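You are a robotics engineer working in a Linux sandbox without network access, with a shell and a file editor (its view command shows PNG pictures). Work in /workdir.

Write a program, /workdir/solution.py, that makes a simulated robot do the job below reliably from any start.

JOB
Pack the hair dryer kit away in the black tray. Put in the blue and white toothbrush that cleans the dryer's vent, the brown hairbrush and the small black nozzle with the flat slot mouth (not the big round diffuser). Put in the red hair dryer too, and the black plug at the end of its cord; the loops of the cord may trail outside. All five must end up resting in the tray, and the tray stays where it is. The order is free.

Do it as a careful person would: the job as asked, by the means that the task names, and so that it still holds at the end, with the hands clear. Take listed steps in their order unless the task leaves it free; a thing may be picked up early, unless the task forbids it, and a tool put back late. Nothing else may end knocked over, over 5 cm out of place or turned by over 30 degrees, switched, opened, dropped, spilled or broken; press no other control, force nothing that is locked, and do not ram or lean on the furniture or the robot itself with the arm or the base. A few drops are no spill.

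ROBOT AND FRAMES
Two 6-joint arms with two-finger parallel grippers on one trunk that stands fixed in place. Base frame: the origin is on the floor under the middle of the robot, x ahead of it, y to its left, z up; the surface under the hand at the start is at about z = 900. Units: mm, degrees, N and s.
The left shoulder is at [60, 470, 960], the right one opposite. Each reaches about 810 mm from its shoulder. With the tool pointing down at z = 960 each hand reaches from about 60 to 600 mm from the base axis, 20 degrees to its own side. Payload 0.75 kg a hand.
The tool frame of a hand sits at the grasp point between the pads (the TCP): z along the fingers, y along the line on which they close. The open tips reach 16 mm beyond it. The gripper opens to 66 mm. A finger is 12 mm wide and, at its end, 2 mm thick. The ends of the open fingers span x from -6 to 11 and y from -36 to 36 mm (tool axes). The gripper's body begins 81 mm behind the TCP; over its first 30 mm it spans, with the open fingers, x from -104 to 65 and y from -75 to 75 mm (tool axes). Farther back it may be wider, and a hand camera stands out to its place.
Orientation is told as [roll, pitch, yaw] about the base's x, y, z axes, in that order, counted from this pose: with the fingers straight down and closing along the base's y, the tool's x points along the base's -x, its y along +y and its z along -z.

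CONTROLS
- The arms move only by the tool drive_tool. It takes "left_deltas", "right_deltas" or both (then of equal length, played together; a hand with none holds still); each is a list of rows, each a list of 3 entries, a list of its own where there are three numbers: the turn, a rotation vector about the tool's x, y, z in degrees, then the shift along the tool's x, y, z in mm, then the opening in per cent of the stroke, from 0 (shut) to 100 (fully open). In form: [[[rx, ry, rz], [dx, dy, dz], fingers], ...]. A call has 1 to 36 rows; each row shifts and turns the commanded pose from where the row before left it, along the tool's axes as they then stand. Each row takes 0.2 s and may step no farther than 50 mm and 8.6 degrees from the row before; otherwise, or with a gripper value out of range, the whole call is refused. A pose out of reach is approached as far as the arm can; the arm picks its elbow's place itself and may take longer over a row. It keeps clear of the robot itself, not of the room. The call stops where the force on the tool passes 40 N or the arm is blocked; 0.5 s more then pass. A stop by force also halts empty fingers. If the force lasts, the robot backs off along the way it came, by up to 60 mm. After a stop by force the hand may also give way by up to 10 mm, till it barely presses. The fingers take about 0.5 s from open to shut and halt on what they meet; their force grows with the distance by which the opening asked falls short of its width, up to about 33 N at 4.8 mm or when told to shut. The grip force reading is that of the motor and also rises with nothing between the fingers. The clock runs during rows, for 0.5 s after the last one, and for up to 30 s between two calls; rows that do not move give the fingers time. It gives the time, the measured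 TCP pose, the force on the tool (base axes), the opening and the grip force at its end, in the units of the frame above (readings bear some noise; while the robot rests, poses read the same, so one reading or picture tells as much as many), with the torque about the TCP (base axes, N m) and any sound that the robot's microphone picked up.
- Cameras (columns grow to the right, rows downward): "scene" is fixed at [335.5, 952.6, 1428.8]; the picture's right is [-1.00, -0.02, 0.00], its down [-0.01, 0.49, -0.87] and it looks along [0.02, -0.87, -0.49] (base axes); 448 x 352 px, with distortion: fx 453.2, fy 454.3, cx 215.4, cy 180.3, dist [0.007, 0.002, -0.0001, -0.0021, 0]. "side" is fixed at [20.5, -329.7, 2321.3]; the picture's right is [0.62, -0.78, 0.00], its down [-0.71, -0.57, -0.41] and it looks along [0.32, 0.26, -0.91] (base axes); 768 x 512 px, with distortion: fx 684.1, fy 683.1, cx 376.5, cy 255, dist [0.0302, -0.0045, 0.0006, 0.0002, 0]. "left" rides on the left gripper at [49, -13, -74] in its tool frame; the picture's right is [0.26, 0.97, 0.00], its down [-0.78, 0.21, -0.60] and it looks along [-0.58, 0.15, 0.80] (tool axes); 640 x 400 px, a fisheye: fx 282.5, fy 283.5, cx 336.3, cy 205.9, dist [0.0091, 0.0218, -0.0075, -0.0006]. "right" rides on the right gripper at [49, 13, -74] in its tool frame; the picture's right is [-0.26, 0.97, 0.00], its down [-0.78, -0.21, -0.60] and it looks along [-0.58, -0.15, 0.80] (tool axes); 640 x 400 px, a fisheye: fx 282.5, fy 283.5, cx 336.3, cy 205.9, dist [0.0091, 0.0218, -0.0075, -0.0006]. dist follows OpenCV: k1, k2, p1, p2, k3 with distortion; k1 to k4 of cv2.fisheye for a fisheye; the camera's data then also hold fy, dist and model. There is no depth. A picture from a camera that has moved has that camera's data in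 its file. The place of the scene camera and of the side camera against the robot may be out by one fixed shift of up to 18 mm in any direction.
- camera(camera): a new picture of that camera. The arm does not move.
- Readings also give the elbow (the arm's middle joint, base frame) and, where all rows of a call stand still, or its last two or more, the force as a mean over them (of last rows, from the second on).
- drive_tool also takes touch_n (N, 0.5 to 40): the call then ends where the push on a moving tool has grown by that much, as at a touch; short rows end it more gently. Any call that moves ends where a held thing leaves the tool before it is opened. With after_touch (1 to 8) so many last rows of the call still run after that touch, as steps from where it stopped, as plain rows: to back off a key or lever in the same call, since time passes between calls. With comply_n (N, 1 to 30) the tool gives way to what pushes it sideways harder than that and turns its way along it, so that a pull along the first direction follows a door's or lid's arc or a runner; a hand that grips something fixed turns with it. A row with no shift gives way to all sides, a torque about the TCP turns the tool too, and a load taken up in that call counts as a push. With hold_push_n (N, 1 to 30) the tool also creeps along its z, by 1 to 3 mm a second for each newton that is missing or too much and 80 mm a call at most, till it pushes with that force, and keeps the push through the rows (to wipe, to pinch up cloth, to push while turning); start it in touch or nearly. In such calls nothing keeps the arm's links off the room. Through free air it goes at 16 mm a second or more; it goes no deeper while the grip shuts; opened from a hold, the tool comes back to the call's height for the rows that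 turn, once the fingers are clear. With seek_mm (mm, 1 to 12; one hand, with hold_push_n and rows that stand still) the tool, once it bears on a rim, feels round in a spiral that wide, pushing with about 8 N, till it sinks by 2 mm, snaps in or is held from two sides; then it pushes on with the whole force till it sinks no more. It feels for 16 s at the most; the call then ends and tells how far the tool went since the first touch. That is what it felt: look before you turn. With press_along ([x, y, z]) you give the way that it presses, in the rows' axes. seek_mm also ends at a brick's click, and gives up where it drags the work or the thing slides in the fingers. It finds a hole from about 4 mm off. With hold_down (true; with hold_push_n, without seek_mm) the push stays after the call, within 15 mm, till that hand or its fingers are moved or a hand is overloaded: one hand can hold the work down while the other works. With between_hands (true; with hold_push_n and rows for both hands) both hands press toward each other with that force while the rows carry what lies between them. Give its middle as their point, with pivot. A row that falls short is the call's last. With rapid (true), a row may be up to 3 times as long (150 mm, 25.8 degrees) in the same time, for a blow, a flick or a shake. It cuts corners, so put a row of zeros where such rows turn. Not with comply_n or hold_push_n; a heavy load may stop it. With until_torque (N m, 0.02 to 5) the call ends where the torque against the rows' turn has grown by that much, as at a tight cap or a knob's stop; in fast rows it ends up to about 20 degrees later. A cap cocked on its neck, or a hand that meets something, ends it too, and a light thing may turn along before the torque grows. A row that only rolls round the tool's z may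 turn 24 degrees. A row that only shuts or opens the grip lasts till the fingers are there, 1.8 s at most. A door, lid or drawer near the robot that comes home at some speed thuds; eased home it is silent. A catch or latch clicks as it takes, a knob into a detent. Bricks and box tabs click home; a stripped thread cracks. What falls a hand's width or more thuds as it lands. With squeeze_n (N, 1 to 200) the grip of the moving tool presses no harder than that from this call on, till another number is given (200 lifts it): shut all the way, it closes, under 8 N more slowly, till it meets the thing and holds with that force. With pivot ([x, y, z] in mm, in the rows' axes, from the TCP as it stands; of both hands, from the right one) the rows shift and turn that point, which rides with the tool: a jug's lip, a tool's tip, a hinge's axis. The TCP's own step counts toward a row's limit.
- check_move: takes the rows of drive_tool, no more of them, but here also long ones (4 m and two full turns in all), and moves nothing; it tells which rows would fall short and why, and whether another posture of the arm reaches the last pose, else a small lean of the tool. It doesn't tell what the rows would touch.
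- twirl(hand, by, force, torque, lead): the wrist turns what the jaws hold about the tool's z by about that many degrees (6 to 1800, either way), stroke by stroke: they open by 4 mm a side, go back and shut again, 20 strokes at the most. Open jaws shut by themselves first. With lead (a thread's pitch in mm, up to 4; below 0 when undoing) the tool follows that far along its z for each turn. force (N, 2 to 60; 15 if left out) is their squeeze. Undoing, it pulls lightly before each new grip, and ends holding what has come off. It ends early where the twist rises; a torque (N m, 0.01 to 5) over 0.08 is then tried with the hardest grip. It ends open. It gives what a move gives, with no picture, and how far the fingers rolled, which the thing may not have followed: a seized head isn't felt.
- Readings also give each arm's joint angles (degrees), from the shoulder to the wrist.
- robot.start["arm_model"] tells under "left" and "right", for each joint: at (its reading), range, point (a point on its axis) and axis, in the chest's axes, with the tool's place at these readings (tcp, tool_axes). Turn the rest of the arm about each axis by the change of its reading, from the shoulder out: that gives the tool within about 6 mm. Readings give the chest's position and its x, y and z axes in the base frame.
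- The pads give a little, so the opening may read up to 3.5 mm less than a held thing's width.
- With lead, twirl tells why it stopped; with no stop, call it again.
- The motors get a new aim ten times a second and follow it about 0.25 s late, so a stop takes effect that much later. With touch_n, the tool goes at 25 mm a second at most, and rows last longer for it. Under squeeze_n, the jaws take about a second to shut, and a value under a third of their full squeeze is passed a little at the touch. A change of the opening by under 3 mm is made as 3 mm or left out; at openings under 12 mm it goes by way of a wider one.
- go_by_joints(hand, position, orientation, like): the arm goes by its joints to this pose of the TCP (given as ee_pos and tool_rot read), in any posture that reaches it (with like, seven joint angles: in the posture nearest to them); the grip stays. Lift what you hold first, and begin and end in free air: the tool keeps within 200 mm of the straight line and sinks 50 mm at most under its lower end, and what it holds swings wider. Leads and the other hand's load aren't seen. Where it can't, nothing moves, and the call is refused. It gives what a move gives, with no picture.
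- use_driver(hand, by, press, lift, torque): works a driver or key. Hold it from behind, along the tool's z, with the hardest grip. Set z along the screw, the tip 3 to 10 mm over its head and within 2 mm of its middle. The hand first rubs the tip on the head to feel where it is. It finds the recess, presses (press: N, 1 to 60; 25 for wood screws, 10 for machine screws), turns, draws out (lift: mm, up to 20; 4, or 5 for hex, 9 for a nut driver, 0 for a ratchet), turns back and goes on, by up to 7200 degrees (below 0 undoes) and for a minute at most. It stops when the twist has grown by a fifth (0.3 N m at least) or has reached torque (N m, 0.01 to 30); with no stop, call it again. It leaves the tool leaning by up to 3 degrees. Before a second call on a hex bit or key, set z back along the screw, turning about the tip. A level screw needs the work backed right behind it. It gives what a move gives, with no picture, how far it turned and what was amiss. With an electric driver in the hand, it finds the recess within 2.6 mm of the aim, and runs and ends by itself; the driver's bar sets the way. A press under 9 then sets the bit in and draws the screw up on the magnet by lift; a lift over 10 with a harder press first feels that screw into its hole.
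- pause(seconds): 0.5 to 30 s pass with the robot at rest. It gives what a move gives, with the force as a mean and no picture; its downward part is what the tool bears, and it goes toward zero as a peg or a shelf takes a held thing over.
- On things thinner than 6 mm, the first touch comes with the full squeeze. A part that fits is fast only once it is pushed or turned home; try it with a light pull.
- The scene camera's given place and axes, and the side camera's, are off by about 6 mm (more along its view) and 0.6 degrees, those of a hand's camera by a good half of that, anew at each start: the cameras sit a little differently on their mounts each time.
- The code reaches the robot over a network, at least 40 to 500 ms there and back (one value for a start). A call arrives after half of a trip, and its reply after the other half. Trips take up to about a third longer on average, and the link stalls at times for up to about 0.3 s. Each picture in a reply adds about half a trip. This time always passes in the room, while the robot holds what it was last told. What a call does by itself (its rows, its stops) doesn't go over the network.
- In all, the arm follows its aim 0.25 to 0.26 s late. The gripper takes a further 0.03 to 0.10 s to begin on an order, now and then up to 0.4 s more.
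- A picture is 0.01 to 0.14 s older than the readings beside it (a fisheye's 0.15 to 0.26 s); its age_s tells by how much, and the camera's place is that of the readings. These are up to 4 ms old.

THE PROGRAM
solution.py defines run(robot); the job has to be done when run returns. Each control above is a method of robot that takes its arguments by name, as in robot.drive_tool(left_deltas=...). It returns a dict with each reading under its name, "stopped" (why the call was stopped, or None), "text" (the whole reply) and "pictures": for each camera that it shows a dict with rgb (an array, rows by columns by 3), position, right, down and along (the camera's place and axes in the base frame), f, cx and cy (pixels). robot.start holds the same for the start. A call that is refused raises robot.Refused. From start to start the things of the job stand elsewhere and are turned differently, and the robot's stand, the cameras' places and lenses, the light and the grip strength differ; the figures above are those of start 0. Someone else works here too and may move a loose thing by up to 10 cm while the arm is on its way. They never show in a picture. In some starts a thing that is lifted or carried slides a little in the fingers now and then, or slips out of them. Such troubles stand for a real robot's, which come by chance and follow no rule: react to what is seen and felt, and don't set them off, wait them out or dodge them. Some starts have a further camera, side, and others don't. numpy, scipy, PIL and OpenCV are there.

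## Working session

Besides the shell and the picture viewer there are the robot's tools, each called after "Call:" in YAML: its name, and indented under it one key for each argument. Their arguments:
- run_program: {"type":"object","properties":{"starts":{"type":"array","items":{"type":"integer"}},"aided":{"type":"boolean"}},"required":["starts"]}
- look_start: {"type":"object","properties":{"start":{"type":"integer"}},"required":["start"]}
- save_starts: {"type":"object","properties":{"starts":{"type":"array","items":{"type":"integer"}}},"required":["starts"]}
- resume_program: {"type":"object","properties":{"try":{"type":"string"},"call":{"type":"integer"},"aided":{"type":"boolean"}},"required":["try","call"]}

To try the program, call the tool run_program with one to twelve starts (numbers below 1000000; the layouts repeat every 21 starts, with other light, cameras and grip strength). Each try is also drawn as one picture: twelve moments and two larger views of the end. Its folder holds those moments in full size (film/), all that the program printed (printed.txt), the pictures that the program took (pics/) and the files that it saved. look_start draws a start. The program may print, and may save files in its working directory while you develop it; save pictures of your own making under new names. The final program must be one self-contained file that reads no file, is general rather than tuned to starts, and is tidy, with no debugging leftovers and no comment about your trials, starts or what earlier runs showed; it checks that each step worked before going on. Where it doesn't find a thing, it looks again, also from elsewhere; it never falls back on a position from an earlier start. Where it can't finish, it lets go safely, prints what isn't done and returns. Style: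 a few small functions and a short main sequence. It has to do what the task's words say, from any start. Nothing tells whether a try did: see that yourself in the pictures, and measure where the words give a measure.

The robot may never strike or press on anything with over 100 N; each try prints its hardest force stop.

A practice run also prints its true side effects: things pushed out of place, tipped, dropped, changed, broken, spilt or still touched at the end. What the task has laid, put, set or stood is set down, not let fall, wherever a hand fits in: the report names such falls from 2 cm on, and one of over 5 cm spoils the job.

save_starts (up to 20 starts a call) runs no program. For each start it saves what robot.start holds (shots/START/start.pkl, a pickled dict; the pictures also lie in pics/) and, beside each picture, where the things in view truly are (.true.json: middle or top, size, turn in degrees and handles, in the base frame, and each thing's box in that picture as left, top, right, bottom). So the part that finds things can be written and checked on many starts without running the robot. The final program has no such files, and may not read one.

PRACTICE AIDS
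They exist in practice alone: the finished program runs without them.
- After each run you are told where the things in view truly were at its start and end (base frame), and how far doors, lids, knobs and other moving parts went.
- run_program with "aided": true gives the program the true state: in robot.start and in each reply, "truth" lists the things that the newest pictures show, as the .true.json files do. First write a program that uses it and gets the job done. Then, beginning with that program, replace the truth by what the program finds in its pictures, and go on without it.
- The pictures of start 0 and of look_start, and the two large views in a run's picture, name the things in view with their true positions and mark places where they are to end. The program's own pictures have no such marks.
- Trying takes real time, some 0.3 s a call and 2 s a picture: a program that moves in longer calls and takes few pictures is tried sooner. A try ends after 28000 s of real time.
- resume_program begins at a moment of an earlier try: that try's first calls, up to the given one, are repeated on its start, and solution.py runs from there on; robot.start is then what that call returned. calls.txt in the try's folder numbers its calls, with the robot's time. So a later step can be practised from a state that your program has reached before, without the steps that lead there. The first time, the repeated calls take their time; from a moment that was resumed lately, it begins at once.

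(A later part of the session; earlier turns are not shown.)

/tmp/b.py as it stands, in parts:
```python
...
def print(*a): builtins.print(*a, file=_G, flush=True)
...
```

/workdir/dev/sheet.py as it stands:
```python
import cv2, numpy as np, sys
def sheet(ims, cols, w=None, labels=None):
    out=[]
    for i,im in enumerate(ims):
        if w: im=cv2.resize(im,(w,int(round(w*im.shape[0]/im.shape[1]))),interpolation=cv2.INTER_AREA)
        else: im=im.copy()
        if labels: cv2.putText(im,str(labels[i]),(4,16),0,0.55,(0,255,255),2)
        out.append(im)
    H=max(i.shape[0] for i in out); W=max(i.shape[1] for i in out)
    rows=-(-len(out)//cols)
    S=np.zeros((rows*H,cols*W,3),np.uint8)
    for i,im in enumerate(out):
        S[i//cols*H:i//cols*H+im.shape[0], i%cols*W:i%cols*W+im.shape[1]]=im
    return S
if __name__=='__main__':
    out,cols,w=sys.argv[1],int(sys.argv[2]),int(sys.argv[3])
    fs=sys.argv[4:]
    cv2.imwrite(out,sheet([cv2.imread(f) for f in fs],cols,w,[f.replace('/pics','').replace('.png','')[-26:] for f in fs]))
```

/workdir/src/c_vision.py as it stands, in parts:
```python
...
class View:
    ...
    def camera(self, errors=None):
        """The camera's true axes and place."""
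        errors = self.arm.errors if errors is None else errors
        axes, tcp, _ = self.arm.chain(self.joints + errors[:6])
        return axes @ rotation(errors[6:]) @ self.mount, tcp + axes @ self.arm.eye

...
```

```bash
cd /workdir; cat src/e_*.py src/f_*.py; cat dev/truth.py dev/spy.py
```

```text
# ---------------------------------------------------------------- handling

SAFE = 1025.   # the TCP's height between jobs


def above(arm, pose):
    """The pose drawn back to the safe height."""
    return arm.within_reach(backed(pose, max(SAFE - pose[2], 0) / -tool_axes(pose)[2, 2]))


def travel(arm, goal):
    """Takes the empty hand up, over to the goal and down to it."""
    if arm.pose[2] < SAFE - 15:
        arm.move(above(arm, arm.pose), step=20)
    arm.opening = STROKE
    arm.move(above(arm, goal))
    if goal[2] < SAFE:
        arm.move(goal, step=20)


def park(arm):
    pose = np.r_[arm.shoulder[:2] + [230, 60 * arm.side], 1100, 0, 0, 0]
    if np.linalg.norm(arm.pose[:3] - pose[:3]) > 30:
        travel(arm, pose)


def look(arm):
    arm.read(arm.robot.pause(seconds=.5))
    return View(arm, arm.robot.camera(camera=arm.name)['pictures'][arm.name])


def tour(arm, poses, middle=(0, 0)):
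    """Views from poses, which are given for the left arm and counted from the middle."""
    views = []
    for pose in np.array(poses) * [1, arm.side, 1, arm.side, 1, arm.side] + [*middle[:2], 0, 0, 0, 0]:
        with suppress(Trouble):
            travel(arm, arm.within_reach(pose, 575))
            views.append(look(arm))
    return views


def take(arm, thing, pose):
    """Comes down round a thing in steps that correct each other, and shuts the fingers on it."""
    arm.opening = thing.grip[2]
    for distance, allowed in (32, 25), (18, 12), (7, 12), (0, 10), (0, 10), (0, 7.5):
        if arm.pose[2] < pose[2] + 1.5:
            break
        miss = arm.move(backed(pose, distance), step=8)
        trace('   take', distance, arm.pose - backed(pose, distance))
        if miss > allowed:
            raise Trouble(f'the fingers met something over the {thing.name}')
    arm.set_fingers(0)
    trace('   width', arm.width)
    check_hold(arm, thing)


def holds(arm, thing):
    return arm.opening == 0 and .45 * thing.grip[1] < arm.width < thing.grip[1] + 12


def check_hold(arm, thing):
    if not holds(arm, thing):
        raise Trouble(f'the {thing.name} is not in the fingers')


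def bring(arm, thing, plan, relief):
    """Lifts the held thing just clear of what is in its way, carries it over and sets it down."""
    start, put = arm.pose, hand_at(plan.goal, plan.grasp, FLOOR)
    corners = route(arm, thing, plan.grasp, start, put, relief)[1]
    trace('   height', corners[0][2] - start[2], len(corners))
    way = [pose for a, b in pairwise(corners) for pose in arm.path(a, b, 110)]
    for pose in (raised(start, 15), corners[0], *way, *(raised(put, height) for height in (21, 11, 5, 1))):
        arm.move(arm.within_reach(pose, 598), step=20 if pose[2] > corners[0][2] - 1 else 8)
        trace('   bring', pose[:3], arm.pose - pose, arm.width)
        check_hold(arm, thing)


def let_go(arm, thing, plan, relief):
    """Opens the fingers a little and draws back. A thing that is still in the air is lowered first."""
    under = relief.height(from_frame(held_at(arm.pose, plan.grasp), footprint(thing)), 0).max()
    if holds(arm, thing) and arm.pose[2] > under + plan.grasp[1] + 8:
        with suppress(Trouble):
            arm.move(raised(arm.pose, under + plan.grasp[1] - arm.pose[2]), step=6)
    arm.set_fingers(min(max(arm.width, thing.grip[1]) + 14, STROKE))
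    arm.move(arm.within_reach(backed(arm.pose, 35), 598), step=10)


# ---------------------------------------------------------------- the job

SWEEP = [(250, 380, 1170, 0, 5, 0), (300, 380, 1170, 0, 28, 0), (450, 370, 1120, 0, 32, 0), (400, 260, 1120, 90, 0, 0),
         (330, 150, 1120, -10, 15, 0)]
ROUND_TRAY = [(-170, 20, 1110, -10, 20, 0), (-70, 50, 1090, -75, 12, 0), (-80, 80, 1080, -130, 0, 10), (-40, 130, 1090, -30, 25, 0),
              (-70, 40, 1090, 50, 0, -10)]
ERRORS = np.array([1, .6, .6, 3, 3, 3, .35, .35, .35])   # how far an arm's errors may be from zero


def apart(place, other):
    """How far two places are apart, with a degree counted as a millimetre."""
    return np.linalg.norm([*(place - other)[:2], wrap(place[2] - other[2])])


class Scene:
    """The arms, and where the tray and the things were last seen."""

    def __init__(self, robot):
        self.arms = [Arm(robot, 'left'), Arm(robot, 'right')]
        self.tray, self.where, self.tries = None, {}, Counter()
        self.handled, self.unchecked = set(), None   # the things touched so far, and the move that is still to be looked at

    def use(self, arm):
        for other in self.arms:
            if other is not arm:
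                park(other)
        return arm

    def others(self, thing):
        cord = [(CORD, self.where[PLUG])] if PLUG in self.where and thing not in (PLUG, DRYER) else []
        return cord + [(other, place) for other, place in self.where.items() if other is not thing]

    def grasp_pose(self, thing, grasp):
        return hand_at(self.where[thing], grasp, rest_height(self.tray, self.where[thing]))

    def unpacked(self):
        return [thing for thing in KIT if thing not in self.where or rim_gap(
            self.tray, from_frame(self.where[thing], footprint(thing))).min() < -10]

    def note(self, thing, sightings):
        """Takes the best sighting for the thing's place, if in doubt the nearest; with no good one, the thing is lost."""
        before, good = self.where.pop(thing, np.zeros(3)), []
        sightings = list(sightings)
        for score, place in sightings:
            if thing is NOZZLE:   # it is the same when turned round
                place[2] = before[2] + wrap(2 * (place[2] - before[2])) / 2
            score += .12 * max(1 - apart(place, before) / 100, 0)
            score -= .2 * (thing not in self.handled and rim_gap(self.tray, place[:2]) > 0)
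            if score > thing.enough and not mistaken(thing, place, self.others(thing)):
                good.append((score, place))
        if good:
            self.where[thing] = max(good, key=first)[1]
        trace('   note', thing.name, np.round(self.where.get(thing, 0)), truth(thing), '|', *[f'{s.score:.2f} {np.round(s.place)}' for s in sorted(sightings, key=rank)[:3]])

    def follow(self, thing, views, half):
        self.note(thing, locate(thing, views, self.tray, self.where[thing], half))

    def follow_tray(self, views):
        tray, agreeing = max((fit_tray(views, self.tray, ERRORS / 1e3, gates) for gates in (GATES[3:], GATES)), key=lambda fit: fit[1])
        trace('   tray', tray, agreeing, truth(None))
        if agreeing > 150:
            self.tray = tray


def survey(scene):
    """Looks over the counter with both hands, calibrates them on the tray and finds the things."""
    views = []
    for arm in scene.arms:
        sweep = tour(scene.use(arm), SWEEP)
        place_camera(sweep)
        views += sweep
    tray = spot_tray(views)
    for arm in scene.arms[::-1]:
        views += tour(scene.use(arm), ROUND_TRAY, tray)
    tray, agreeing = fit_tray(views, tray, ERRORS if scene.tray is None else ERRORS / 5)
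    trace('survey', tray, agreeing, truth(None), *[x for a in scene.arms for x in (a.errors, a.eye)])
    if agreeing < 500:
        raise Trouble('the tray is not found')
    scene.tray = tray
    for thing in BY_SIZE:
        if thing not in scene.where:
            scene.note(thing, search(thing, views, tray, scene.others(thing)))


def peek(scene, place):
    """A view from close over a place, by the nearer hand."""
    arm = scene.use(min(scene.arms, key=lambda arm: np.linalg.norm(place[:2] - arm.shoulder[:2])))
    x, y = place[:2] - arm.shoulder[:2]
    travel(arm, above(arm, np.r_[place[:2], RIM - 10, np.degrees(np.arctan2(y, x)), 10, 0]))
    return look(arm)


def inspect(scene):
    """Looks at the tray from all round, at what lies in or by it, and at what was just handled."""
    arm, handled = scene.use(scene.unchecked.arm), scene.unchecked.thing
    travel(arm, above(arm, arm.pose))
    views = [look(arm)] + tour(arm, ROUND_TRAY[:4], scene.tray)
    scene.follow_tray(views)
    for thing in BY_SIZE:
        if thing in scene.where and (thing is handled or rim_gap(scene.tray, scene.where[thing][:2]) > -50):
            scene.follow(thing, [peek(scene, scene.where[thing])] if thing.black else views, 100)
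    scene.unchecked = None


def aim(scene, thing, plan):
    """Looks at a thing from above and from close by; gives the pose for the grasp if it still lies as planned."""
    arm, planned = plan.arm, scene.where[thing]
    for close in False, True:
        pose = scene.grasp_pose(thing, plan.grasp)
        arm.move(arm.within_reach(backed(pose, 65), 595), step=20) if close else travel(arm, above(arm, pose))
        scene.follow(thing, [look(arm)], 100)
        if thing not in scene.where or apart(scene.where[thing], planned) > 22:
            raise Trouble(f'the {thing.name} is not where it was')
    return scene.grasp_pose(thing, plan.grasp)


def pack(scene, plan):
    """Brings a thing into the tray."""
    thing = plan.thing
    scene.tries[thing] += 1
    trace('PLAN', thing.name, plan.arm.name, plan.cost, 'grasp', plan.grasp, 'goal', plan.goal, to_frame(scene.tray, plan.goal))
    arm, relief = scene.use(plan.arm), Relief(scene.tray, scene.others(thing))
    pose = aim(scene, thing, plan)
    scene.handled.add(thing)
    scene.unchecked = plan
    try:
        take(arm, thing, pose)
        plan.grasp[1] += arm.pose[2] - pose[2]   # the height at which it is really held
        bring(arm, thing, plan, relief)
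    finally:
        scene.where[thing] = held_at(arm.pose, plan.grasp)
        let_go(arm, thing, plan, relief)


def run(robot):
    scene, surveys = Scene(robot), 0
    for _ in range(70):
        try:
            todo = [thing for thing in scene.unpacked() if thing in scene.where and scene.tries[thing] < 7]
            if scene.unchecked:
                inspect(scene)
            elif len(scene.where) < len(KIT) and surveys < 6:
                surveys += 1
                survey(scene)
            elif plan := next_move(scene, todo):
                pack(scene, plan)
            else:
                break
        except (Trouble, robot.Refused) as trouble:
            print(f'Trying again: {trouble}.')
            trace('TROUBLE', trouble)
    for arm in scene.arms:
        with suppress(Trouble, robot.Refused):
            park(arm)
    missing = [thing.name for thing in scene.unpacked()]
    print(f'Not done: not seen in the tray: {", ".join(missing)}.' if missing else 'Done: all five things lie in the tray.')


def true_places(things):
    T = {t['name']: t for t in things}; out = {}
    def at(t, yaw, u, v=0): return np.r_[from_frame((*t['centre'][:2], yaw), (u, v)), wrap(yaw)]
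    if 'accessory tray' in T: t = T['accessory tray']; out['tray'] = at(t, (t['yaw'] + 180) % 180 - 90, 0)
    if 'hair dryer switch' in T:
        t = T['hair dryer switch']; out['hair dryer'] = at(t, np.degrees(np.arctan2(t['axis'][1], t['axis'][0])) + 182, 9, -5)
    if 'hair dryer plug' in T: t = T['hair dryer plug']; out['plug'] = at(t, t['yaw'] + 90, 0)
    if 'toothbrush' in T: t = T['toothbrush']; out['toothbrush'] = at(t, t['yaw'], -22)
    if 'hairbrush' in T: t = T['hairbrush']; out['hairbrush'] = at(t, t['yaw'], -30)
    if 'concentrator nozzle' in T: t = T['concentrator nozzle']; out['nozzle'] = at(t, t['yaw'], 0)
    return out


import pickle as _pickle
_STATE = []
_look = look
def look(arm):
    v = _look(arm); _STATE.append((arm.name, arm.errors, arm.eye)); trace('   look', len(_STATE) - 1, 'call', len(_LOG) - 1, arm.name, arm.pose) if len(_STATE) > 20 else 0; return v
_LOG = []
np.set_printoptions(suppress=True, linewidth=200)
_F = open('trace.txt', 'w')
def trace(*a):
    import builtins
    builtins.print(*[np.round(x, 1) if isinstance(x, (np.ndarray, float, np.floating)) else x for x in a], file=_F, flush=True)
_TRUE = {}
def truth(thing):
    return 'TRUE ' + str(np.round(_TRUE.get(thing.name if thing else 'tray', 0)))
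class _Spy:
    def __init__(s, robot):
        s._r = robot; s.start = robot.start; s.Refused = robot.Refused; _LOG.append(('start', {}, robot.start))
    def __getattr__(s, name):
        def call(**kw):
            rep = getattr(s._r, name)(**kw); _LOG.append((name, kw, rep))
            if rep.get('pictures') and 'truth' in rep: _TRUE.update(true_places(rep['truth']))
            return rep
        return call
_run = run
def run(robot):
    try: _run(_Spy(robot))
    except Exception:
        import traceback; trace(traceback.format_exc()); raise
    finally: _pickle.dump(_LOG, open('log.pkl', 'wb')); _pickle.dump(_STATE, open('state.pkl', 'wb'))
```

```bash
cd /workdir/dev; cat tr.sh; bash tr.sh 016_start167 220; ls ../runs/016_start167
```

```text
grep -v "take\|bring\|look\|width\|height" /workdir/runs/$1/trace.txt | sed 's/\.  */ /g; s/\[ */[/g; s/\.\]/]/g' | cut -c1-${2:-170}
survey [447.8 133.4  -0.2] 2573 TRUE [448 129 -1] [-0.4  0.4  0.1 -0.8  1.2 -0.2 -0 -0 -0 ] [46.7 -12 -74.9] [1.2  0.5 -0.5 -1.6 -1.1  0.6  0.2 -0.1  0.2] [54.9  13 -76.8]
   note hair dryer [632 -305 -60] TRUE [620 -311 -59] | 0.59 [632 -305 -60] 0.46 [640 -312 -62] 0.42 [651 -436 124]
   note hairbrush [433 499 -40] TRUE [441 494 -39] | 0.73 [433 499 -40] 0.73 [433 499 -40] 0.32 [407 520 144]
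   note toothbrush [565 317 162] TRUE [561 314 161] | 0.85 [565 317 162] 0.85 [565 317 162] 0.82 [565 316 162]
   note nozzle [292 346 -60] TRUE [294 344 -60] | 0.96 [292 346 -60] 0.96 [292 346 -60] 0.96 [292 346 -60]
   note plug [381 -36 -176] TRUE [376 -40 -178] | 0.85 [381 -36 -176] 0.85 [381 -36 -176] 0.85 [381 -37 -178]
PLAN plug right 12.7 grasp [0 18.6 180 25 4 ] goal [327.5  63.9 189.8] [-120 -70 189.8]
   note plug [380 -36 -176] TRUE [376 -40 -178] | 0.72 [380 -36 -176] 0.72 [380 -36 -176] 0.25 [437 14 168]
   note plug [379 -36 -176] TRUE [376 -40 -178] | 0.78 [379 -36 -176] 0.78 [379 -36 -176] 0.29 [428 3 6]
   tray [448.5 133.4  -0.2] 943 TRUE [448 129 -1]
   note plug [327 53 -180] TRUE [323 52 -178] | 0.55 [327 53 -180] 0.42 [327 57 -172] 0.32 [273 55 -4]
PLAN hair dryer right 26.9 grasp [0 33.5  0 40 24 ] goal [418.3  93.5  59.8] [-30 -40 59.8]
   note hair dryer [633 -310 -60] TRUE [620 -311 -59] | 0.67 [633 -310 -60] 0.67 [634 -310 -60] 0.23 [601 -252 118]
   note hair dryer [632 -308 -60] TRUE [620 -311 -59] | 0.53 [632 -302 -54] 0.53 [632 -308 -60] 0.17 [605 -256 116]
   tray [448.1 132.9  -0.4] 885 TRUE [448 129 -1]
   note hair dryer [423 92 61] TRUE [423 84 63] | 0.46 [423 92 61] 0.46 [423 92 62] 0.11 [574 7 -82]
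   note plug 0 TRUE [321 19 -170] | 0.26 [416 110 -60] 0.19 [385 -24 82] 0.18 [372 -42 -98]
survey [447.6 133.8  -0.2] 2490 TRUE [448 129 -1] [-0.4  0.3  0 -0.8  1.3 -0.2  0 0 -0.1] [46.7 -11.9 -75 ] [1.3  0.5 -0.5 -1.6 -1.2  0.6  0.3 -0.1  0.2] [55.1  13.1 -77 ]
   note plug [323 18 -168] TRUE [321 19 -170] | 0.54 [323 18 -168] 0.30 [244 -475 80] 0.30 [244 -475 80]
PLAN plug left 113.0 grasp [0 14 0 0 0] goal [327.3  64.2 159.8] [-120 -70 159.8]
   note plug [324 23 -168] TRUE [321 19 -170] | 0.77 [324 23 -168] 0.76 [323 23 -166] 0.32 [241 20 80]
   note plug [323 23 -166] TRUE [321 19 -170] | 0.78 [323 23 -166] 0.66 [323 19 -174] 0.21 [391 -79 -48]
TROUBLE the fingers met something over the plug
   tray [446.7 125.1   1.7] 920 TRUE [447 120 1]
   note hair dryer [425 79 62] TRUE [421 79 61] | 0.59 [425 79 62] 0.50 [420 84 59] 0.07 [336 -4 -168]
   note plug [327 17 -160] TRUE [322 12 -164] | 0.63 [327 17 -160] 0.62 [327 15 -162] 0.23 [398 -103 -80]
PLAN hairbrush left 5.9 grasp [0 21.5 180 10 4 ] goal [454.3 205.4 351.7] [10 80 351.7]
   note hairbrush [434 499 -38] TRUE [441 494 -39] | 0.41 [434 499 -38] 0.41 [434 499 -38] 0.22 [414 518 152]
   note hairbrush [380 532 -38] TRUE [385 527 -40] | 0.64 [380 532 -38] 0.27 [364 544 154] 0.11 [438 507 -30]
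TROUBLE the hairbrush is not where it was
PLAN hairbrush left 5.9 grasp [0 21.5 180 10 4 ] goal [454.3 205.4 351.7] [10 80 351.7]
   note hairbrush [378 534 -40] TRUE [385 527 -40] | 0.41 [378 534 -40] 0.41 [378 534 -40] 0.20 [354 551 144]
   note hairbrush [378 534 -40] TRUE [385 527 -40] | 0.44 [378 534 -40] 0.44 [378 534 -40] 0.24 [348 558 140]
   tray [446.5 125.3   1.7] 857 TRUE [447 121 1]
   note hair dryer [423 80 62] TRUE [421 79 61] | 0.52 [423 80 62] 0.52 [423 80 62] 0.13 [362 56 -136]
   note hairbrush [449 206 -6] TRUE [456 201 -8] | 0.57 [449 206 -6] 0.57 [449 206 -6] 0.28 [425 210 170]
   note plug [327 16 -162] TRUE [322 13 -164] | 0.52 [327 16 -162] 0.52 [327 16 -162] 0.24 [276 5 8]
PLAN toothbrush left 3.6 grasp [0 14 180 0 0] goal [315.4 161.5 261.7] [-130 40 261.7]
   note toothbrush [566 318 162] TRUE [561 314 161] | 0.86 [566 318 162] 0.86 [564 318 162] 0.67 [577 314 -18]
   note toothbrush [564 318 162] TRUE [561 314 161] | 0.81 [564 318 162] 0.81 [565 318 162] 0.70 [578 313 -18]
TROUBLE the left arm stopped: stopped in row 1 (left hand): the held thing left the tool; the commanded pose is now the measured one
   tray [446.6 125.3   1.6] 758 TRUE [447 121 1]
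   note hair dryer [424 79 62] TRUE [421 79 61] | 0.61 [424 79 62] 0.61 [424 79 62] 0.06 [377 -60 10]
   note hairbrush [449 206 -6] TRUE [456 201 -8] | 0.72 [449 206 -6] 0.71 [449 206 -6] 0.38 [420 212 170]
   note toothbrush [569 316 164] TRUE [565 313 163] | 0.89 [569 316 164] 0.89 [570 316 164] 0.67 [581 313 -16]
   note plug [325 18 -158] TRUE [322 13 -164] | 0.50 [325 18 -158] 0.49 [326 18 -158] 0.22 [392 9 40]
PLAN toothbrush left 3.8 grasp [0 14 180 0 0] goal [315.6 161.6 261.6] [-130 40 261.6]
   note toothbrush [569 316 164] TRUE [565 313 163] | 0.88 [569 316 164] 0.88 [569 316 164] 0.66 [580 313 -16]
   note toothbrush [571 316 164] TRUE [565 313 163] | 0.81 [571 316 164] 0.81 [571 316 164] 0.72 [581 313 -16]
TROUBLE the left arm stopped: stopped in row 7 (left hand): the held thing left the tool; the commanded pose is now the measured one
   tray [446.5 125.6   1.7] 793 TRUE [447 121 1]
   note hair dryer [424 79 62] TRUE [421 79 61] | 0.61 [424 79 62] 0.60 [424 79 62] 0.10 [476 -22 -46]
   note hairbrush [449 206 -6] TRUE [456 201 -8] | 0.71 [449 206 -6] 0.70 [449 205 -6] 0.38 [424 211 170]
   note toothbrush [512 276 -179] TRUE [506 271 -180] | 0.80 [512 276 -179] 0.80 [512 276 -180] 0.68 [525 277 2]
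   note plug [327 18 -160] TRUE [322 13 -164] | 0.54 [327 18 -160] 0.53 [328 16 -164] 0.24 [396 -102 -78]
PLAN toothbrush left 116.4 grasp [0 15.7  0 10 0 ] goal [315.3 161.8 261.7] [-130 40 261.7]
   note toothbrush [511 277 -178] TRUE [506 271 -180] | 0.82 [511 277 -178] 0.81 [511 277 -179] 0.68 [524 278 2]
   note toothbrush [510 276 -178] TRUE [506 271 -180] | 0.81 [510 276 -178] 0.81 [511 276 -178] 0.65 [523 277 2]
   tray [494.9 104.1 -12.7] 369 TRUE [436 60 77]
   note hair dryer [455 14 110] TRUE [446 12 105] | 0.64 [455 14 110] 0.32 [444 -13 112] 0.17 [432 71 64]
   note hairbrush [363 99 68] TRUE [361 89 67] | 0.48 [363 99 68] 0.39 [433 265 -114] 0.33 [350 64 -116]
   note toothbrush [313 162 -102] TRUE [312 153 -103] | 0.92 [313 162 -102] 0.91 [313 163 -102] 0.67 [316 176 80]
   note plug 0 TRUE [425 -78 -148] | 0.27 [383 76 60] 0.24 [295 -6 -84] 0.23 [293 -7 80]
survey [435.9  65.4  77.6] 2328 TRUE [436 60 77] [-0.4  0.4  0 -0.7  1.3 -0.2 -0 0 -0.1] [46.6 -12 -74.9] [1.2  0.6 -0.5 -1.6 -1.3  0.9  0.2 -0.2  0.2] [55.2  13 -76.8]
   note plug 0 TRUE [425 -78 -148] | 0.36 [343 108 82] 0.34 [340 89 -112] 0.29 [242 -472 106]
survey [436.6  65.4  77.6] 2376 TRUE [436 60 77] [-0.4  0.5  0 -0.8  1.3 -0 -0 0 -0.1] [46.5 -12 -75 ] [1.3  0.6 -0.5 -1.7 -1.3  0.9  0.2 -0.3  0.2] [55.1  13 -76.7]
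   note plug 0 TRUE [425 -78 -148] | 0.35 [341 88 -112] 0.32 [348 104 90] 0.29 [244 -475 106]
survey [436.4  64.7  77.5] 2323 TRUE [436 60 77] [-0.3  0.5 -0 -0.8  1.3 -0.1  0 0 -0.1] [46.7 -12 -74.9] [1.3  0.6 -0.5 -1.7 -1.2  1 0.2 -0.3  0.1] [55 12.9 -76.9]
   note plug 0 TRUE [425 -78 -148] | 0.35 [338 82 -112] 0.32 [323 64 50] 0.30 [242 -475 78]
survey [434.9  65.7  77.7] 2329 TRUE [436 60 77] [-0.4  0.5 -0 -0.8  1.5 -0.1  0 0 -0.1] [46.5 -12.1 -74.9] [1.4  0.6 -0.4 -1.7 -1.2  1 0.2 -0.3  0.1] [55 12.9 -76.7]
   note plug 0 TRUE [425 -78 -148] | 0.34 [343 108 82] 0.31 [343 114 -94] 0.31 [249 -470 90]
PLAN toothbrush left 127.4 grasp [0 17.4  0 30 0 ] goal [423.3 -34.1 317.7] [-100 -10 317.7]
   note toothbrush [311 160 -102] TRUE [312 153 -103] | 0.90 [311 160 -102] 0.89 [311 162 -104] 0.63 [311 159 82]
   note toothbrush [310 159 -104] TRUE [312 153 -103] | 0.93 [310 159 -104] 0.92 [310 159 -104] 0.64 [313 173 80]
   tray [504.2  27.6  64 ] 49 TRUE [568 13 -46]
   note hair dryer [549 -1 102] TRUE [616 7 138] | 0.37 [549 -1 102] 0.26 [611 37 -100] 0.21 [546 87 6]
   note hairbrush 0 TRUE [503 -35 125] | 0.26 [396 125 -56] 0.14 [315 107 -44] 0.11 [256 144 138]
   note toothbrush [420 -33 -46] TRUE [421 -40 -45] | 0.81 [420 -33 -46] 0.81 [419 -34 -46] 0.65 [409 -23 136]
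PLAN hair dryer left 124.8 grasp [0 30 180 40 16] goal [460.9  90.8 162.7] [30 -20 162.7]
   note hair dryer [625 12 140] TRUE [616 7 138] | 0.42 [625 12 140] 0.39 [518 83 -20] 0.28 [582 84 -68]
TROUBLE the hair dryer is not where it was
PLAN nozzle left 0.0 grasp [0 19 180 0 0] goal [385.8 168.6 407.7] [90 70 407.7]
   note nozzle [292 344 -60] TRUE [294 344 -60] | 0.78 [292 344 -60] 0.78 [292 344 -60] 0.78 [292 344 -60]
   note nozzle [290 346 -58] TRUE [294 344 -60] | 0.91 [290 346 -58] 0.91 [290 346 -58] 0.91 [290 346 -58]
   tray [498.2  32.3  86.3] 34 TRUE [568 13 -46]
   note toothbrush [419 -31 -44] TRUE [421 -40 -45] | 0.64 [419 -31 -44] 0.64 [420 -32 -44] 0.59 [419 -32 136]
   note nozzle [387 166 -324] TRUE [389 159 35] | 0.77 [387 166 -324] 0.77 [387 166 -324] 0.76 [385 165 -322]
calls.txt
film
film.png
log.pkl
pics
printed.txt
solution.py
state.pkl
trace.txt
```

```bash
cd /workdir/dev; bash tr.sh 016_start153 220
```

```text
survey [519 130 -0.2] 2470 TRUE [520 130 0] [1 0.1  0.3 -3 0.2  3.7 -0.1 -0.2  0.1] [51.2 -11.4 -78.5] [-0.8 -0.2  0 1.6  1.9 -1.8 -0.2 -0 0.3] [51.8  13.1 -76.9]
   note hair dryer [675 -312 -62] TRUE [670 -311 -59] | 0.60 [675 -312 -62] 0.41 [700 -445 128] 0.40 [684 -324 -64]
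   note hairbrush [458 467 152] TRUE [458 468 150] | 0.78 [458 467 152] 0.78 [458 467 152] 0.33 [484 452 -40]
   note toothbrush [560 346 -16] TRUE [564 346 -16] | 0.80 [560 346 -16] 0.79 [560 346 -16] 0.62 [546 350 164]
   note nozzle [370 344 4] TRUE [372 344 4] | 0.86 [370 344 4] 0.86 [370 344 4] 0.36 [375 343 40]
   note plug [426 -40 -178] TRUE [426 -40 -178] | 0.91 [426 -40 -178] 0.91 [426 -40 -180] 0.91 [426 -40 -180]
PLAN plug right 24.1 grasp [0 20.2 180 40 8 ] goal [398.8  70.3 189.8] [-120 -60 189.8]
   note plug [423 -40 -178] TRUE [426 -40 -178] | 0.84 [423 -40 -178] 0.84 [423 -41 -178] 0.30 [476 -28 -14]
   note plug [423 -42 -178] TRUE [426 -40 -178] | 0.82 [423 -42 -178] 0.82 [423 -42 -178] 0.19 [407 -48 4]
   tray [519 129.4  -0.3] 746 TRUE [520 130 0]
   note plug [394 64 176] TRUE [394 64 -180] | 0.52 [394 64 176] 0.51 [394 66 180] 0.20 [469 -2 6]
PLAN hair dryer right 35.3 grasp [0 33.5  0 40 24 ] goal [478.5  49.6  59.7] [-40 -80 59.7]
   note hair dryer [679 -324 -62] TRUE [670 -311 -59] | 0.62 [679 -324 -62] 0.55 [677 -320 -60] 0.23 [648 -268 116]
   note hair dryer [676 -320 -60] TRUE [670 -311 -59] | 0.53 [676 -320 -60] 0.53 [676 -319 -60] 0.16 [658 -284 114]
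   tray [519.1 127.4  -0.3] 664 TRUE [520 130 0]
   note hair dryer [477 53 54] TRUE [480 49 58] | 0.47 [477 53 54] 0.47 [477 53 54] 0.22 [526 -0 60]
   note plug 0 TRUE [392 46 178] | 0.27 [482 48 62] 0.20 [392 60 -180] 0.16 [488 16 -120]
survey [518.6 130 -0.2] 2335 TRUE [520 130 0] [1 0.1  0.3 -2.9  0.2  3.7 -0.1 -0.2  0.1] [51.2 -11.7 -79.1] [-0.8 -0.3  0 1.6  1.9 -1.8 -0.2  0 0.3] [51.6  13.2 -77 ]
   note plug 0 TRUE [392 46 178] | 0.29 [387 34 150] 0.27 [349 73 -56] 0.26 [410 -138 -124]
survey [518.8 129.7  -0.3] 2379 TRUE [520 130 0] [1.1  0.1  0.3 -3 0.2  3.6 -0.1 -0.2  0.1] [51.1 -11.6 -79 ] [-0.7 -0.3  0 1.6  1.9 -1.8 -0.2  0 0.3] [51.6  13.2 -77.1]
   note plug 0 TRUE [392 46 178] | 0.41 [392 44 176] 0.30 [392 36 -180] 0.27 [410 -140 -130]
survey [518.3 129.4  -0.3] 2340 TRUE [520 130 0] [1.1  0.1  0.3 -3 0.2  3.6 -0.1 -0.1  0.1] [51.1 -11.7 -79.2] [-0.8 -0.3  0 1.6  2 -1.8 -0.2 -0 0.3] [51.7  13.1 -77.1]
   note plug 0 TRUE [392 46 178] | 0.41 [391 44 176] 0.28 [391 35 -180] 0.26 [414 -131 -140]
survey [518.5 128.8  -0.3] 2373 TRUE [520 130 0] [1.2  0.1  0.3 -3 0.1  3.7 -0.1 -0.2  0.1] [51.1 -11.7 -79 ] [-0.8 -0.3  0.1  1.7  2 -1.8 -0.2 -0 0.3] [51.7  13.1 -76.9]
   note plug 0 TRUE [392 46 178] | 0.26 [410 -139 -126] 0.26 [410 -139 -126] 0.21 [423 -119 52]
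survey [519 128.8  -0.3] 2360 TRUE [520 130 0] [1.2  0.1  0.3 -3 0.1  3.7 -0.1 -0.2  0.1] [51.2 -11.4 -79.1] [-0.8 -0.3  0.1  1.6  2 -1.7 -0.2 -0 0.3] [51.7  13.1 -77 ]
   note plug [393 45 178] TRUE [392 46 178] | 0.44 [393 45 178] 0.27 [413 -132 -140] 0.26 [412 -138 -130]
PLAN hair dryer left 8.8 grasp [0 27.2   0 -5 -16 ] goal [488.9  98.9  64.7] [-30 -30 64.7]
   note hair dryer [476 47 56] TRUE [480 49 58] | 0.46 [476 47 56] 0.45 [480 46 60] 0.17 [464 10 -122]
   note hair dryer [480 46 60] TRUE [480 49 58] | 0.42 [480 46 60] 0.42 [481 46 62] 0.18 [470 21 -112]
   tray [518.3 129.1  -0.2] 947 TRUE [520 130 0]
   note hair dryer [495 95 66] TRUE [494 99 64] | 0.52 [495 95 66] 0.51 [495 95 66] 0.09 [552 -1 -58]
   note plug [381 50 -168] TRUE [381 50 -166] | 0.57 [381 50 -168] 0.38 [385 47 -174] 0.21 [455 -28 84]
PLAN hairbrush left 10.8 grasp [0 20.7  0 5 -4 ] goal [538.7 219 349.8] [20 90 349.8]
   note hairbrush [462 466 150] TRUE [458 468 150] | 0.60 [462 466 150] 0.60 [462 466 150] 0.22 [490 449 -32]
   note hairbrush [462 466 150] TRUE [458 468 150] | 0.65 [462 466 150] 0.65 [462 466 150] 0.22 [487 452 -28]
   tray [518.9 129.3  -0.2] 926 TRUE [520 130 0]
   note hair dryer [493 96 64] TRUE [493 100 64] | 0.51 [493 96 64] 0.51 [493 96 64] 0.20 [657 -4 -114]
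   note hairbrush [541 218 -10] TRUE [548 216 -9] | 0.76 [541 218 -10] 0.76 [542 217 -10] 0.30 [515 221 170]
   note plug [381 50 -168] TRUE [380 50 -167] | 0.52 [381 50 -168] 0.52 [381 50 -168] 0.24 [448 -54 118]
PLAN nozzle left 0.0 grasp [0 19 180 0 0] goal [398.8 119.7 149.8] [-120 -10 149.8]
   note nozzle [373 345 4] TRUE [372 344 4] | 0.86 [373 345 4] 0.86 [374 345 4] 0.86 [374 345 4]
   note nozzle [374 345 4] TRUE [372 344 4] | 0.90 [374 345 4] 0.89 [374 345 4] 0.89 [374 345 4]
   tray [518.4 128.9  -0.2] 996 TRUE [520 130 0]
   note hair dryer [494 96 64] TRUE [493 100 64] | 0.50 [494 96 64] 0.50 [494 96 64] 0.09 [440 -51 4]
   note hairbrush [541 216 -8] TRUE [548 216 -9] | 0.75 [541 216 -8] 0.75 [541 216 -8] 0.38 [514 221 170]
   note nozzle [402 121 -212] TRUE [407 118 149] | 0.59 [402 121 -212] 0.58 [401 121 -210] 0.58 [401 121 -210]
   note plug [381 50 -168] TRUE [380 50 -167] | 0.51 [381 50 -168] 0.51 [381 50 -168] 0.21 [455 -28 86]
PLAN toothbrush left 26.3 grasp [0 14 0 0 0] goal [408.6 189.4 299.8] [-110 60 299.8]
   note toothbrush [559 347 -16] TRUE [564 346 -16] | 0.94 [559 347 -16] 0.94 [559 347 -16] 0.67 [546 351 164]
   note toothbrush [560 347 -16] TRUE [564 346 -16] | 0.97 [560 347 -16] 0.97 [560 347 -16] 0.68 [546 352 164]
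TROUBLE the toothbrush is not in the fingers
   tray [518.7 129.1  -0.2] 779 TRUE [520 130 0]
   note hair dryer [493 95 64] TRUE [493 100 64] | 0.63 [493 95 64] 0.63 [493 95 64] 0.12 [561 25 -98]
   note hairbrush [541 216 -8] TRUE [548 216 -9] | 0.63 [540 216 -8] 0.63 [541 216 -8] 0.38 [481 255 -64]
   note toothbrush [523 315 -20] TRUE [523 315 -19] | 0.77 [503 322 160] 0.74 [523 315 -20] 0.33 [592 250 -20]
   note nozzle [402 121 -212] TRUE [407 118 149] | 0.61 [402 121 -212] 0.61 [402 121 -212] 0.60 [402 121 -212]
   note plug [381 50 -168] TRUE [380 50 -167] | 0.51 [381 50 -168] 0.51 [381 50 -168] 0.21 [455 -28 86]
PLAN toothbrush left 28.1 grasp [0 15.7  0 10 0 ] goal [408.8 189.4 299.8] [-110 60 299.8]
   note toothbrush [520 316 -20] TRUE [523 315 -19] | 1.01 [520 316 -20] 1.01 [520 316 -20] 0.65 [503 322 162]
   note toothbrush [518 316 -20] TRUE [523 315 -19] | 0.96 [518 316 -20] 0.96 [518 316 -20] 0.66 [504 321 162]
   tray [520.6 129.7  -0.5] 947 TRUE [522 130 0]
   note hair dryer [505 90 58] TRUE [506 94 58] | 0.45 [505 90 58] 0.41 [501 91 58] 0.05 [462 5 -178]
   note hairbrush [543 217 -10] TRUE [550 216 -9] | 0.76 [543 217 -10] 0.76 [543 218 -10] 0.38 [513 222 170]
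   note toothbrush [410 189 -60] TRUE [413 187 -60] | 1.06 [410 189 -60] 1.04 [410 189 -60] 0.71 [418 176 120]
   note nozzle [406 121 -210] TRUE [409 119 149] | 0.70 [406 121 -210] 0.69 [405 121 -210] 0.69 [405 121 -210]
   note plug [383 52 -168] TRUE [382 52 -167] | 0.50 [383 52 -168] 0.50 [383 52 -168] 0.23 [437 68 20]
```

```bash
cd /workdir/dev; grep -n "PLAN hairbrush" ../runs/016_start159/trace.txt; awk '/PLAN hairbrush/{c++} c==1' ../runs/016_start159/trace.txt | head -50 | cut -c1-200; head -8 ../runs/016_start159/trace.txt | cut -c1-150
```

```text
99:PLAN hairbrush left 18.6 grasp [-40.   22.1 180.   15.   -4. ] goal [507.1 221.6 190.1] [-20.   90.  190.1]
327:PLAN hairbrush left 162.9 grasp [-40.   22.5 180.    5.   -8. ] goal [475.5 135.8 194.2] [-10.   90.  194.2]
352:PLAN hairbrush left 71.2 grasp [-40.   23.3 180.    0.  -12. ] goal [479.9 131.3 193.6] [-10.   90.  193.6]
PLAN hairbrush left 18.6 grasp [-40.   22.1 180.   15.   -4. ] goal [507.1 221.6 190.1] [-20.   90.  190.1]
   look 44 call 200 left [ 490.2  591.8 1022.6  125.9   14.3   -3. ]
   note hairbrush [505. 585. -54.] TRUE [500. 583. -53.] | 0.32 [505. 585. -54.] 0.32 [505. 585. -54.] 0.20 [487. 610. 130.]
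   look 45 call 203 left [488.2 601.1 980.8 126.2  14.7  -3.7]
   note hairbrush [505. 584. -54.] TRUE [500. 583. -53.] | 0.37 [505. 584. -54.] 0.37 [505. 584. -54.] 0.23 [466. 637. 126.]
   take 32 [ 0.8  0.5  2.6  0.1  0.3 -0. ]
   take 18 [-0.6  0.   0.7 -0.3  0.1 -0.1]
   take 7 [-0.   0.3 -1.2 -0.1 -0.1  0. ]
   take 0 [ 0.1 -1.  -0.1 -0.1 -0.2 -0. ]
   width 28.3
   height 36.0 2
   bring [481.3 616.  936.1] [ 1.5  0.8 -2.5  0.1  0.1  0.4] 28.3
   bring [481.3 616.  957.1] [-0.6 -1.2 -1.3 -0.   0.   0.2] 28.3
   bring [491.9 581.9 957.1] [-1.5  1.1 -0.2 -0.   0.3  0.3] 28.3
   bring [503.  545.3 957.1] [ 0.6  1.2 -0.9 -0.2  0.2 -0.2] 28.3
   bring [513.9 505.9 957.1] [-1.2 -1.1  0.5  0.3  0.1  0.1] 28.3
   bring [524.  464.1 957.1] [ 2.5 -0.5  5.1 -0.3  0.3 -0.6] 28.3
   bring [532.8 419.9 957.1] [-0.7  5.1  0.8  0.2  0.4 -0.2] 28.0
   bring [539.7 373.8 957.1] [-0.5 -1.1 -2.  -0.4  0.   0.5] 28.0
   bring [544.5 326.1 957.1] [ 1.9 -0.7  1.  -0.3  0.3  0. ] 28.0
   bring [546.8 277.5 957.1] [-0.5  0.6 -0.9 -0.1 -0.1  0.3] 28.0
   bring [546.5 228.5 957.1] [-1.4  1.8  1.  -0.   0.1  0.4] 28.0
   bring [546.5 228.5 946.1] [   1.2   -2.1   -0.4 -360.2   -0.3    0. ] 28.0
   bring [546.5 228.5 936.1] [   0.1   -2.    -2.3 -359.2   -0.    -0.4] 28.0
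   bring [546.5 228.5 930.1] [  -0.5   -0.4    1.4 -360.2    0.    -0. ] 28.0
   bring [546.5 228.5 926.1] [  -1.2    0.7   -2.  -360.     0.1   -0.3] 28.0
   look 46 call 229 left [ 519.2  233.  1026.3    9.9   15.2   -4.1]
   look 47 call 232 left [ 357.2  150.  1114.6   -9.5   20.9    0.1]
   look 48 call 235 left [ 457.   180.5 1088.9  -75.1   11.9   -0. ]
   look 49 call 238 left [ 447.4  212.9 1076.9 -130.2    0.1    9.6]
   look 50 call 241 left [ 486.1  262.  1089.9  -29.8   24.9   -0.6]
   tray [498.3  97.1  -4.8] 116 TRUE [502.  51.  14.]
   note hair dryer [488.  24.  66.] TRUE [478.  27.  64.] | 0.60 [488.  24.  66.] 0.35 [496.   6.  78.] 0.09 [556. -57. -90.]
   note hairbrush [ 510.  224. -172.] TRUE [ 501.  221. -172.] | 0.64 [ 510.  224. -172.] 0.64 [ 510.  224. -172.] 0.35 [536. 228.  14.]
   look 51 call 244 left [ 379.2   93.3 1028.4  -49.7   10.5    1. ]
   note plug 0 TRUE [ 377.  -17. -159.] | 0.29 [335.  34. -54.] 0.25 [329.  29. 104.] 0.22 [ 480.   15. -130.]
   look 52 call 247 left [ 248.6  382.  1171.4   -0.     5.3   -0.8]
   look 53 call 250 left [ 299.   380.3 1168.1   -0.3   27.9   -0.1]
   look 54 call 253 left [ 451.   372.1 1121.3    0.1   31.9    0.2]
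   look 55 call 256 left [ 402.4  259.  1118.3   90.1    0.2   -0.1]
   look 56 call 259 left [ 329.1  149.6 1116.6   -9.9   14.8    0.7]
   look 57 call 263 right [ 249.3 -380.1 1169.3   -0.3    4.9   -0.5]
   look 58 call 266 right [ 299.6 -380.2 1171.2   -0.2   28.2    0.2]
   look 59 call 269 right [ 451.9 -369.7 1119.5    0.    31.3   -0.2]
   look 60 call 272 right [ 399.3 -259.  1117.2  -89.9    0.3    0.5]
   look 61 call 275 right [ 329.3 -149.8 1118.    10.    14.9   -0.6]
   look 62 call 278 right [ 313.2  -33.7 1112.    10.1   20.3    0.2]
   look 63 call 281 right [ 384.9  -70.9 1088.1   75.    11.6    0.3]
   look 64 call 284 right [ 392.3  -78.4 1079.7  129.8    0.   -10. ]
   look 65 call 287 right [ 472.   -81.9 1086.7   30.    24.6    0.1]
survey [527.9 131.4   0. ] 2633 TRUE [520. 130.   0.] [ 0.7  0.3  0.1 -2.9 -2.1  2.1 -0.4  0.1  0.3] [ 47.1 -11.3 -73.4] [-0.5  0.3 -0.3  1.2 -1.3  1.
   note hair dryer [ 686. -311.  -60.] TRUE [ 670. -311.  -59.] | 0.59 [ 686. -311.  -60.] 0.41 [ 714. -443.  128.] 0.34 [ 695. -324.  -64.]
   note hairbrush [504. 585. -54.] TRUE [500. 583. -53.] | 0.64 [504. 585. -54.] 0.64 [504. 585. -54.] 0.28 [614. 434. 128.]
   note toothbrush [572. 357.  10.] TRUE [566. 355.  11.] | 0.79 [572. 357.  10.] 0.79 [572. 357.  10.] 0.63 [ 559.  354. -170.]
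   note nozzle [376. 317.  -2.] TRUE [369. 315. 178.] | 0.83 [376. 317.  -2.] 0.83 [376. 317.  -2.] 0.36 [378. 316.  30.]
   note plug [ 436.  -38. -178.] TRUE [ 426.  -40. -178.] | 0.89 [ 436.  -38. -178.] 0.81 [ 436.  -38. -180.] 0.81 [ 436.  -38. -180.]
PLAN plug right 33.4 grasp [  0.   20.2 180.   40.    8. ] goal [398.   71.3 190. ] [-130.  -60.  190.]
   look 20 call 67 right [ 345.6  -58.4 1017.3    1.7   39.8    6.6]
```

```bash
cd /workdir/dev; cat lib.py; cat mv.py; cat r3.py; head -5 ../runs/016_start159/calls.txt | cut -c1-200
```

```text
import sys,glob,json,pickle,time; sys.path.insert(0,'/workdir/dev')
for _f in sorted(glob.glob('/workdir/src/[a-f]_*.py'))+['/workdir/dev/truth.py']: exec(compile(open(_f).read(),_f,'exec'))
from sheet import sheet
def trace(*a): pass
def truth(t): return ''
np.set_printoptions(linewidth=200,suppress=True,precision=1)
def save(fn,rgb): cv2.imwrite(fn,np.ascontiguousarray(rgb[...,::-1]))
class Fake:
    def __init__(s,start): s.start=start
def shot(s):
    d=pickle.load(open(f'/workdir/shots/{s}/start.pkl','rb')); th=[]
    for f in glob.glob(f'/workdir/shots/{s}/pics/*.true.json'): th+=json.load(open(f))['things']
    P=true_places(th)
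    if 'hair dryer' not in P or 'plug' not in P:
        c=np.array([t for t in th if t['name']=='hair dryer'][0]['centre'][:2]); P['hair dryer']=np.r_[c+[22.5,21.4],-57.5]; P['plug']=np.r_[c+[-227,296],180]
    return d,P
def load(d):
    """views of a run: (view, truth places at that time)"""
    L=pickle.load(open(f'/workdir/runs/{d}/log.pkl','rb')); st=L[0][-1]; arms={n:Arm(Fake(st),n) for n in('left','right')}
    s=int(d.split('start')[1]); P=dict(shot(s%21)[1]); out=[]
    for e in L[1:]:
        r=e[-1]
        if 'left_ee_pos' in r:
            for a in arms.values(): a.read(r)
        if 'truth' in r and r.get('pictures'): P.update(true_places(r['truth']))
        for c,p in r.get('pictures',{}).items():
            if c in arms: out.append((View(arms[c],p),dict(P)))
    return arms,out
ERR=np.array([1.,.6,.6,3,3,3,.35,.35,.35])
def dif(p,q,th): 
    d=np.r_[to_frame(q,p[:2]),wrap(p[2]-q[2])]
    if th is NOZZLE: d[2]=wrap(2*d[2])/2
    return d
def draw(v,th,place,surface,im=None,col=(0,255,0)):
    im=v.picture['rgb'].copy() if im is None else im
    for c,pts in th.parts:
        u=v.pixels(from_frame(place,pts)+[0,0,surface]); cv2.polylines(im,[np.int32(cv2.convexHull(np.float32(u))*16)],True,col if c else (255,255,0),1,cv2.LINE_AA,4)
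    return im
def replay(d):
    """views of a full run with the calibration of the first survey"""
    arms,out=load(d); S=pickle.load(open(f'/workdir/runs/{d}/state.pkl','rb'))
    for name,err,eye in S[::-1][:max(len(S)-20,1)]: arms[name].errors,arms[name].eye=err,eye
    return arms,out
"""when did things move (truth in every reply)"""
from lib import *
for d in sys.argv[1:]:
    L=pickle.load(open(f'/workdir/runs/{d}/log.pkl','rb')); last={}; print(d)
    for i,e in enumerate(L):
        r=e[-1]
        if 'truth' not in r or not (r.get('pictures')): continue
        P=true_places(r['truth'])
        for k,p in P.items():
            if k in last and (np.linalg.norm(p[:2]-last[k][1][:2])>6 or abs(wrap(p[2]-last[k][1][2]))>6): print('  call',last[k][0],'->',i,k,last[k][1],'->',p)
            last[k]=(i,p)
from lib import *
ims=[];lab=[]
for spec in sys.argv[1:]:
    d,ids=spec.split(':'); arms,out=replay(d)
    for i in map(int,ids.split(',')):
        ims.append(np.uint8(255*(out[i][0].picture['rgb']/255.)**.7)); lab.append(f'{d[4:]} {i}')
save('/workdir/v/a.png',sheet(ims,3,500,lab))
1 1.7 s drive_tool
2 6.1 s drive_tool
3 7.3 s pause
4 7.6 s camera
5 9.8 s drive_tool
```

```bash
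cd /workdir/dev; sed -n 200,230p ../runs/016_start159/calls.txt | tr '\n' ';'; cp ../solution.py /workdir/dev/solution_016.py
cat > /workdir/solution.py <<'EOF'
import pickle, numpy as np
def run(robot):
    for cam in ('scene', 'left'):
        r = robot.camera(camera=cam)
        for t in r.get('truth', []):
            if t['name'] in ('hairbrush', 'toothbrush', 'accessory tray'): print(cam, t)
    print(r['text'])
EOF
```

```text
200 429.0 s camera;201 431.4 s drive_tool;202 432.7 s pause;203 433.0 s camera;204 435.3 s drive_tool;205 436.7 s drive_tool;206 437.9 s drive_tool;207 438.8 s drive_tool;208 440.2 s drive_tool;209 441.6 s drive_tool;210 443.1 s drive_tool;211 445.1 s drive_tool;212 447.2 s drive_tool;213 449.2 s drive_tool;214 451.4 s drive_tool;215 453.4 s drive_tool;216 455.4 s drive_tool;217 457.5 s drive_tool;218 459.7 s drive_tool;219 461.7 s drive_tool;220 463.1 s drive_tool;221 464.4 s drive_tool;222 465.8 s drive_tool;223 467.0 s drive_tool;224 468.4 s drive_tool;225 470.2 s drive_tool;226 471.9 s drive_tool;227 473.1 s drive_tool;228 474.4 s pause;229 474.7 s camera;230 478.0 s drive_tool;
```

Call:
resume_program:
  try: "016_start159"
  call: 212
  aided: true

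```text
start 159: the program ran to its end; ended at 448 s after 2 calls; force stops 0; side effects: hairbrush is still touched; picture: runs/017_start159/film.png
truly, at the start (base frame, mm): toothbrush middle [588.0, 359.0, 908.0], turned 11.0 degrees; accessory tray middle [520.0, 130.0, 910.0], turned -90.0 degrees; hairbrush middle [518.0, 559.0, 920.0], turned -53.0 degrees; concentrator nozzle middle [369.0, 315.0, 928.0], turned 178.0 degrees; hair dryer plug middle [426.0, -40.0, 909.0], turned 92.0 degrees; hair dryer middle [650.0, -336.0, 921.0], turned 130.0 degrees; comb middle [450.0, 1050.0, 902.0], turned -90.0 degrees; hair dryer cord middle [491.0, -216.0, 905.0]
truly, at the end (base frame, mm): toothbrush middle [588.0, 359.0, 908.0], turned 11.0 degrees; accessory tray middle [520.0, 130.0, 910.0], turned -90.0 degrees; hairbrush middle [513.0, 475.0, 940.0], turned -77.0 degrees; concentrator nozzle middle [369.0, 315.0, 928.0], turned 178.0 degrees; hair dryer plug middle [383.0, 75.0, 912.0], turned 101.0 degrees; hair dryer middle [526.0, 92.0, 930.0], turned -110.0 degrees; outlet switch middle [696.0, 695.0, 1017.0], turned to -12.0 degrees (shut -12.0, open 12.0); hair dryer switch middle [486.0, 94.0, 952.0], slid to 0.0 (shut 0.0, open 22.0)
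truly, parts that move: outlet switch turns from -12 (shut) to 12 (open) degrees: -12 at the start, -12 to -12 on the way, -12 at the end; hair dryer switch slides from 0 (shut) to 22 (open) mm: 0 at the start, 0 to 0 on the way, 0 at the end
scene {'name': 'toothbrush', 'centre': [588.0, 359.0, 908.0], 'size': [190.0, 15.0, 17.0], 'yaw': 11.0, 'tilt': 0, 'foot_top_z': [900.0, 917.0], 'handles': [[551.0, 352.0, 904.0]]}
scene {'name': 'accessory tray', 'centre': [520.0, 130.0, 910.0], 'size': [270.0, 370.0, 20.0], 'yaw': -90.0, 'tilt': 0, 'foot_top_z': [900.0, 920.0]}
scene {'name': 'hairbrush', 'centre': [514.0, 476.0, 940.0], 'size': [234.0, 68.0, 40.0], 'yaw': -77.0, 'tilt': 12, 'foot_top_z': [897.0, 983.0], 'handles': [[498.0, 545.0, 944.0]]}
left {'name': 'toothbrush', 'centre': [588.0, 359.0, 908.0], 'size': [190.0, 15.0, 17.0], 'yaw': 11.0, 'tilt': 0, 'foot_top_z': [900.0, 917.0], 'handles': [[551.0, 352.0, 904.0]]}
left {'name': 'accessory tray', 'centre': [520.0, 130.0, 910.0], 'size': [270.0, 370.0, 20.0], 'yaw': -90.0, 'tilt': 0, 'foot_top_z': [900.0, 920.0]}
left {'name': 'hairbrush', 'centre': [514.0, 475.0, 940.0], 'size': [234.0, 68.0, 40.0], 'yaw': -77.0, 'tilt': 12, 'foot_top_z': [897.0, 983.0], 'handles': [[498.0, 545.0, 944.0]]}
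taken
```

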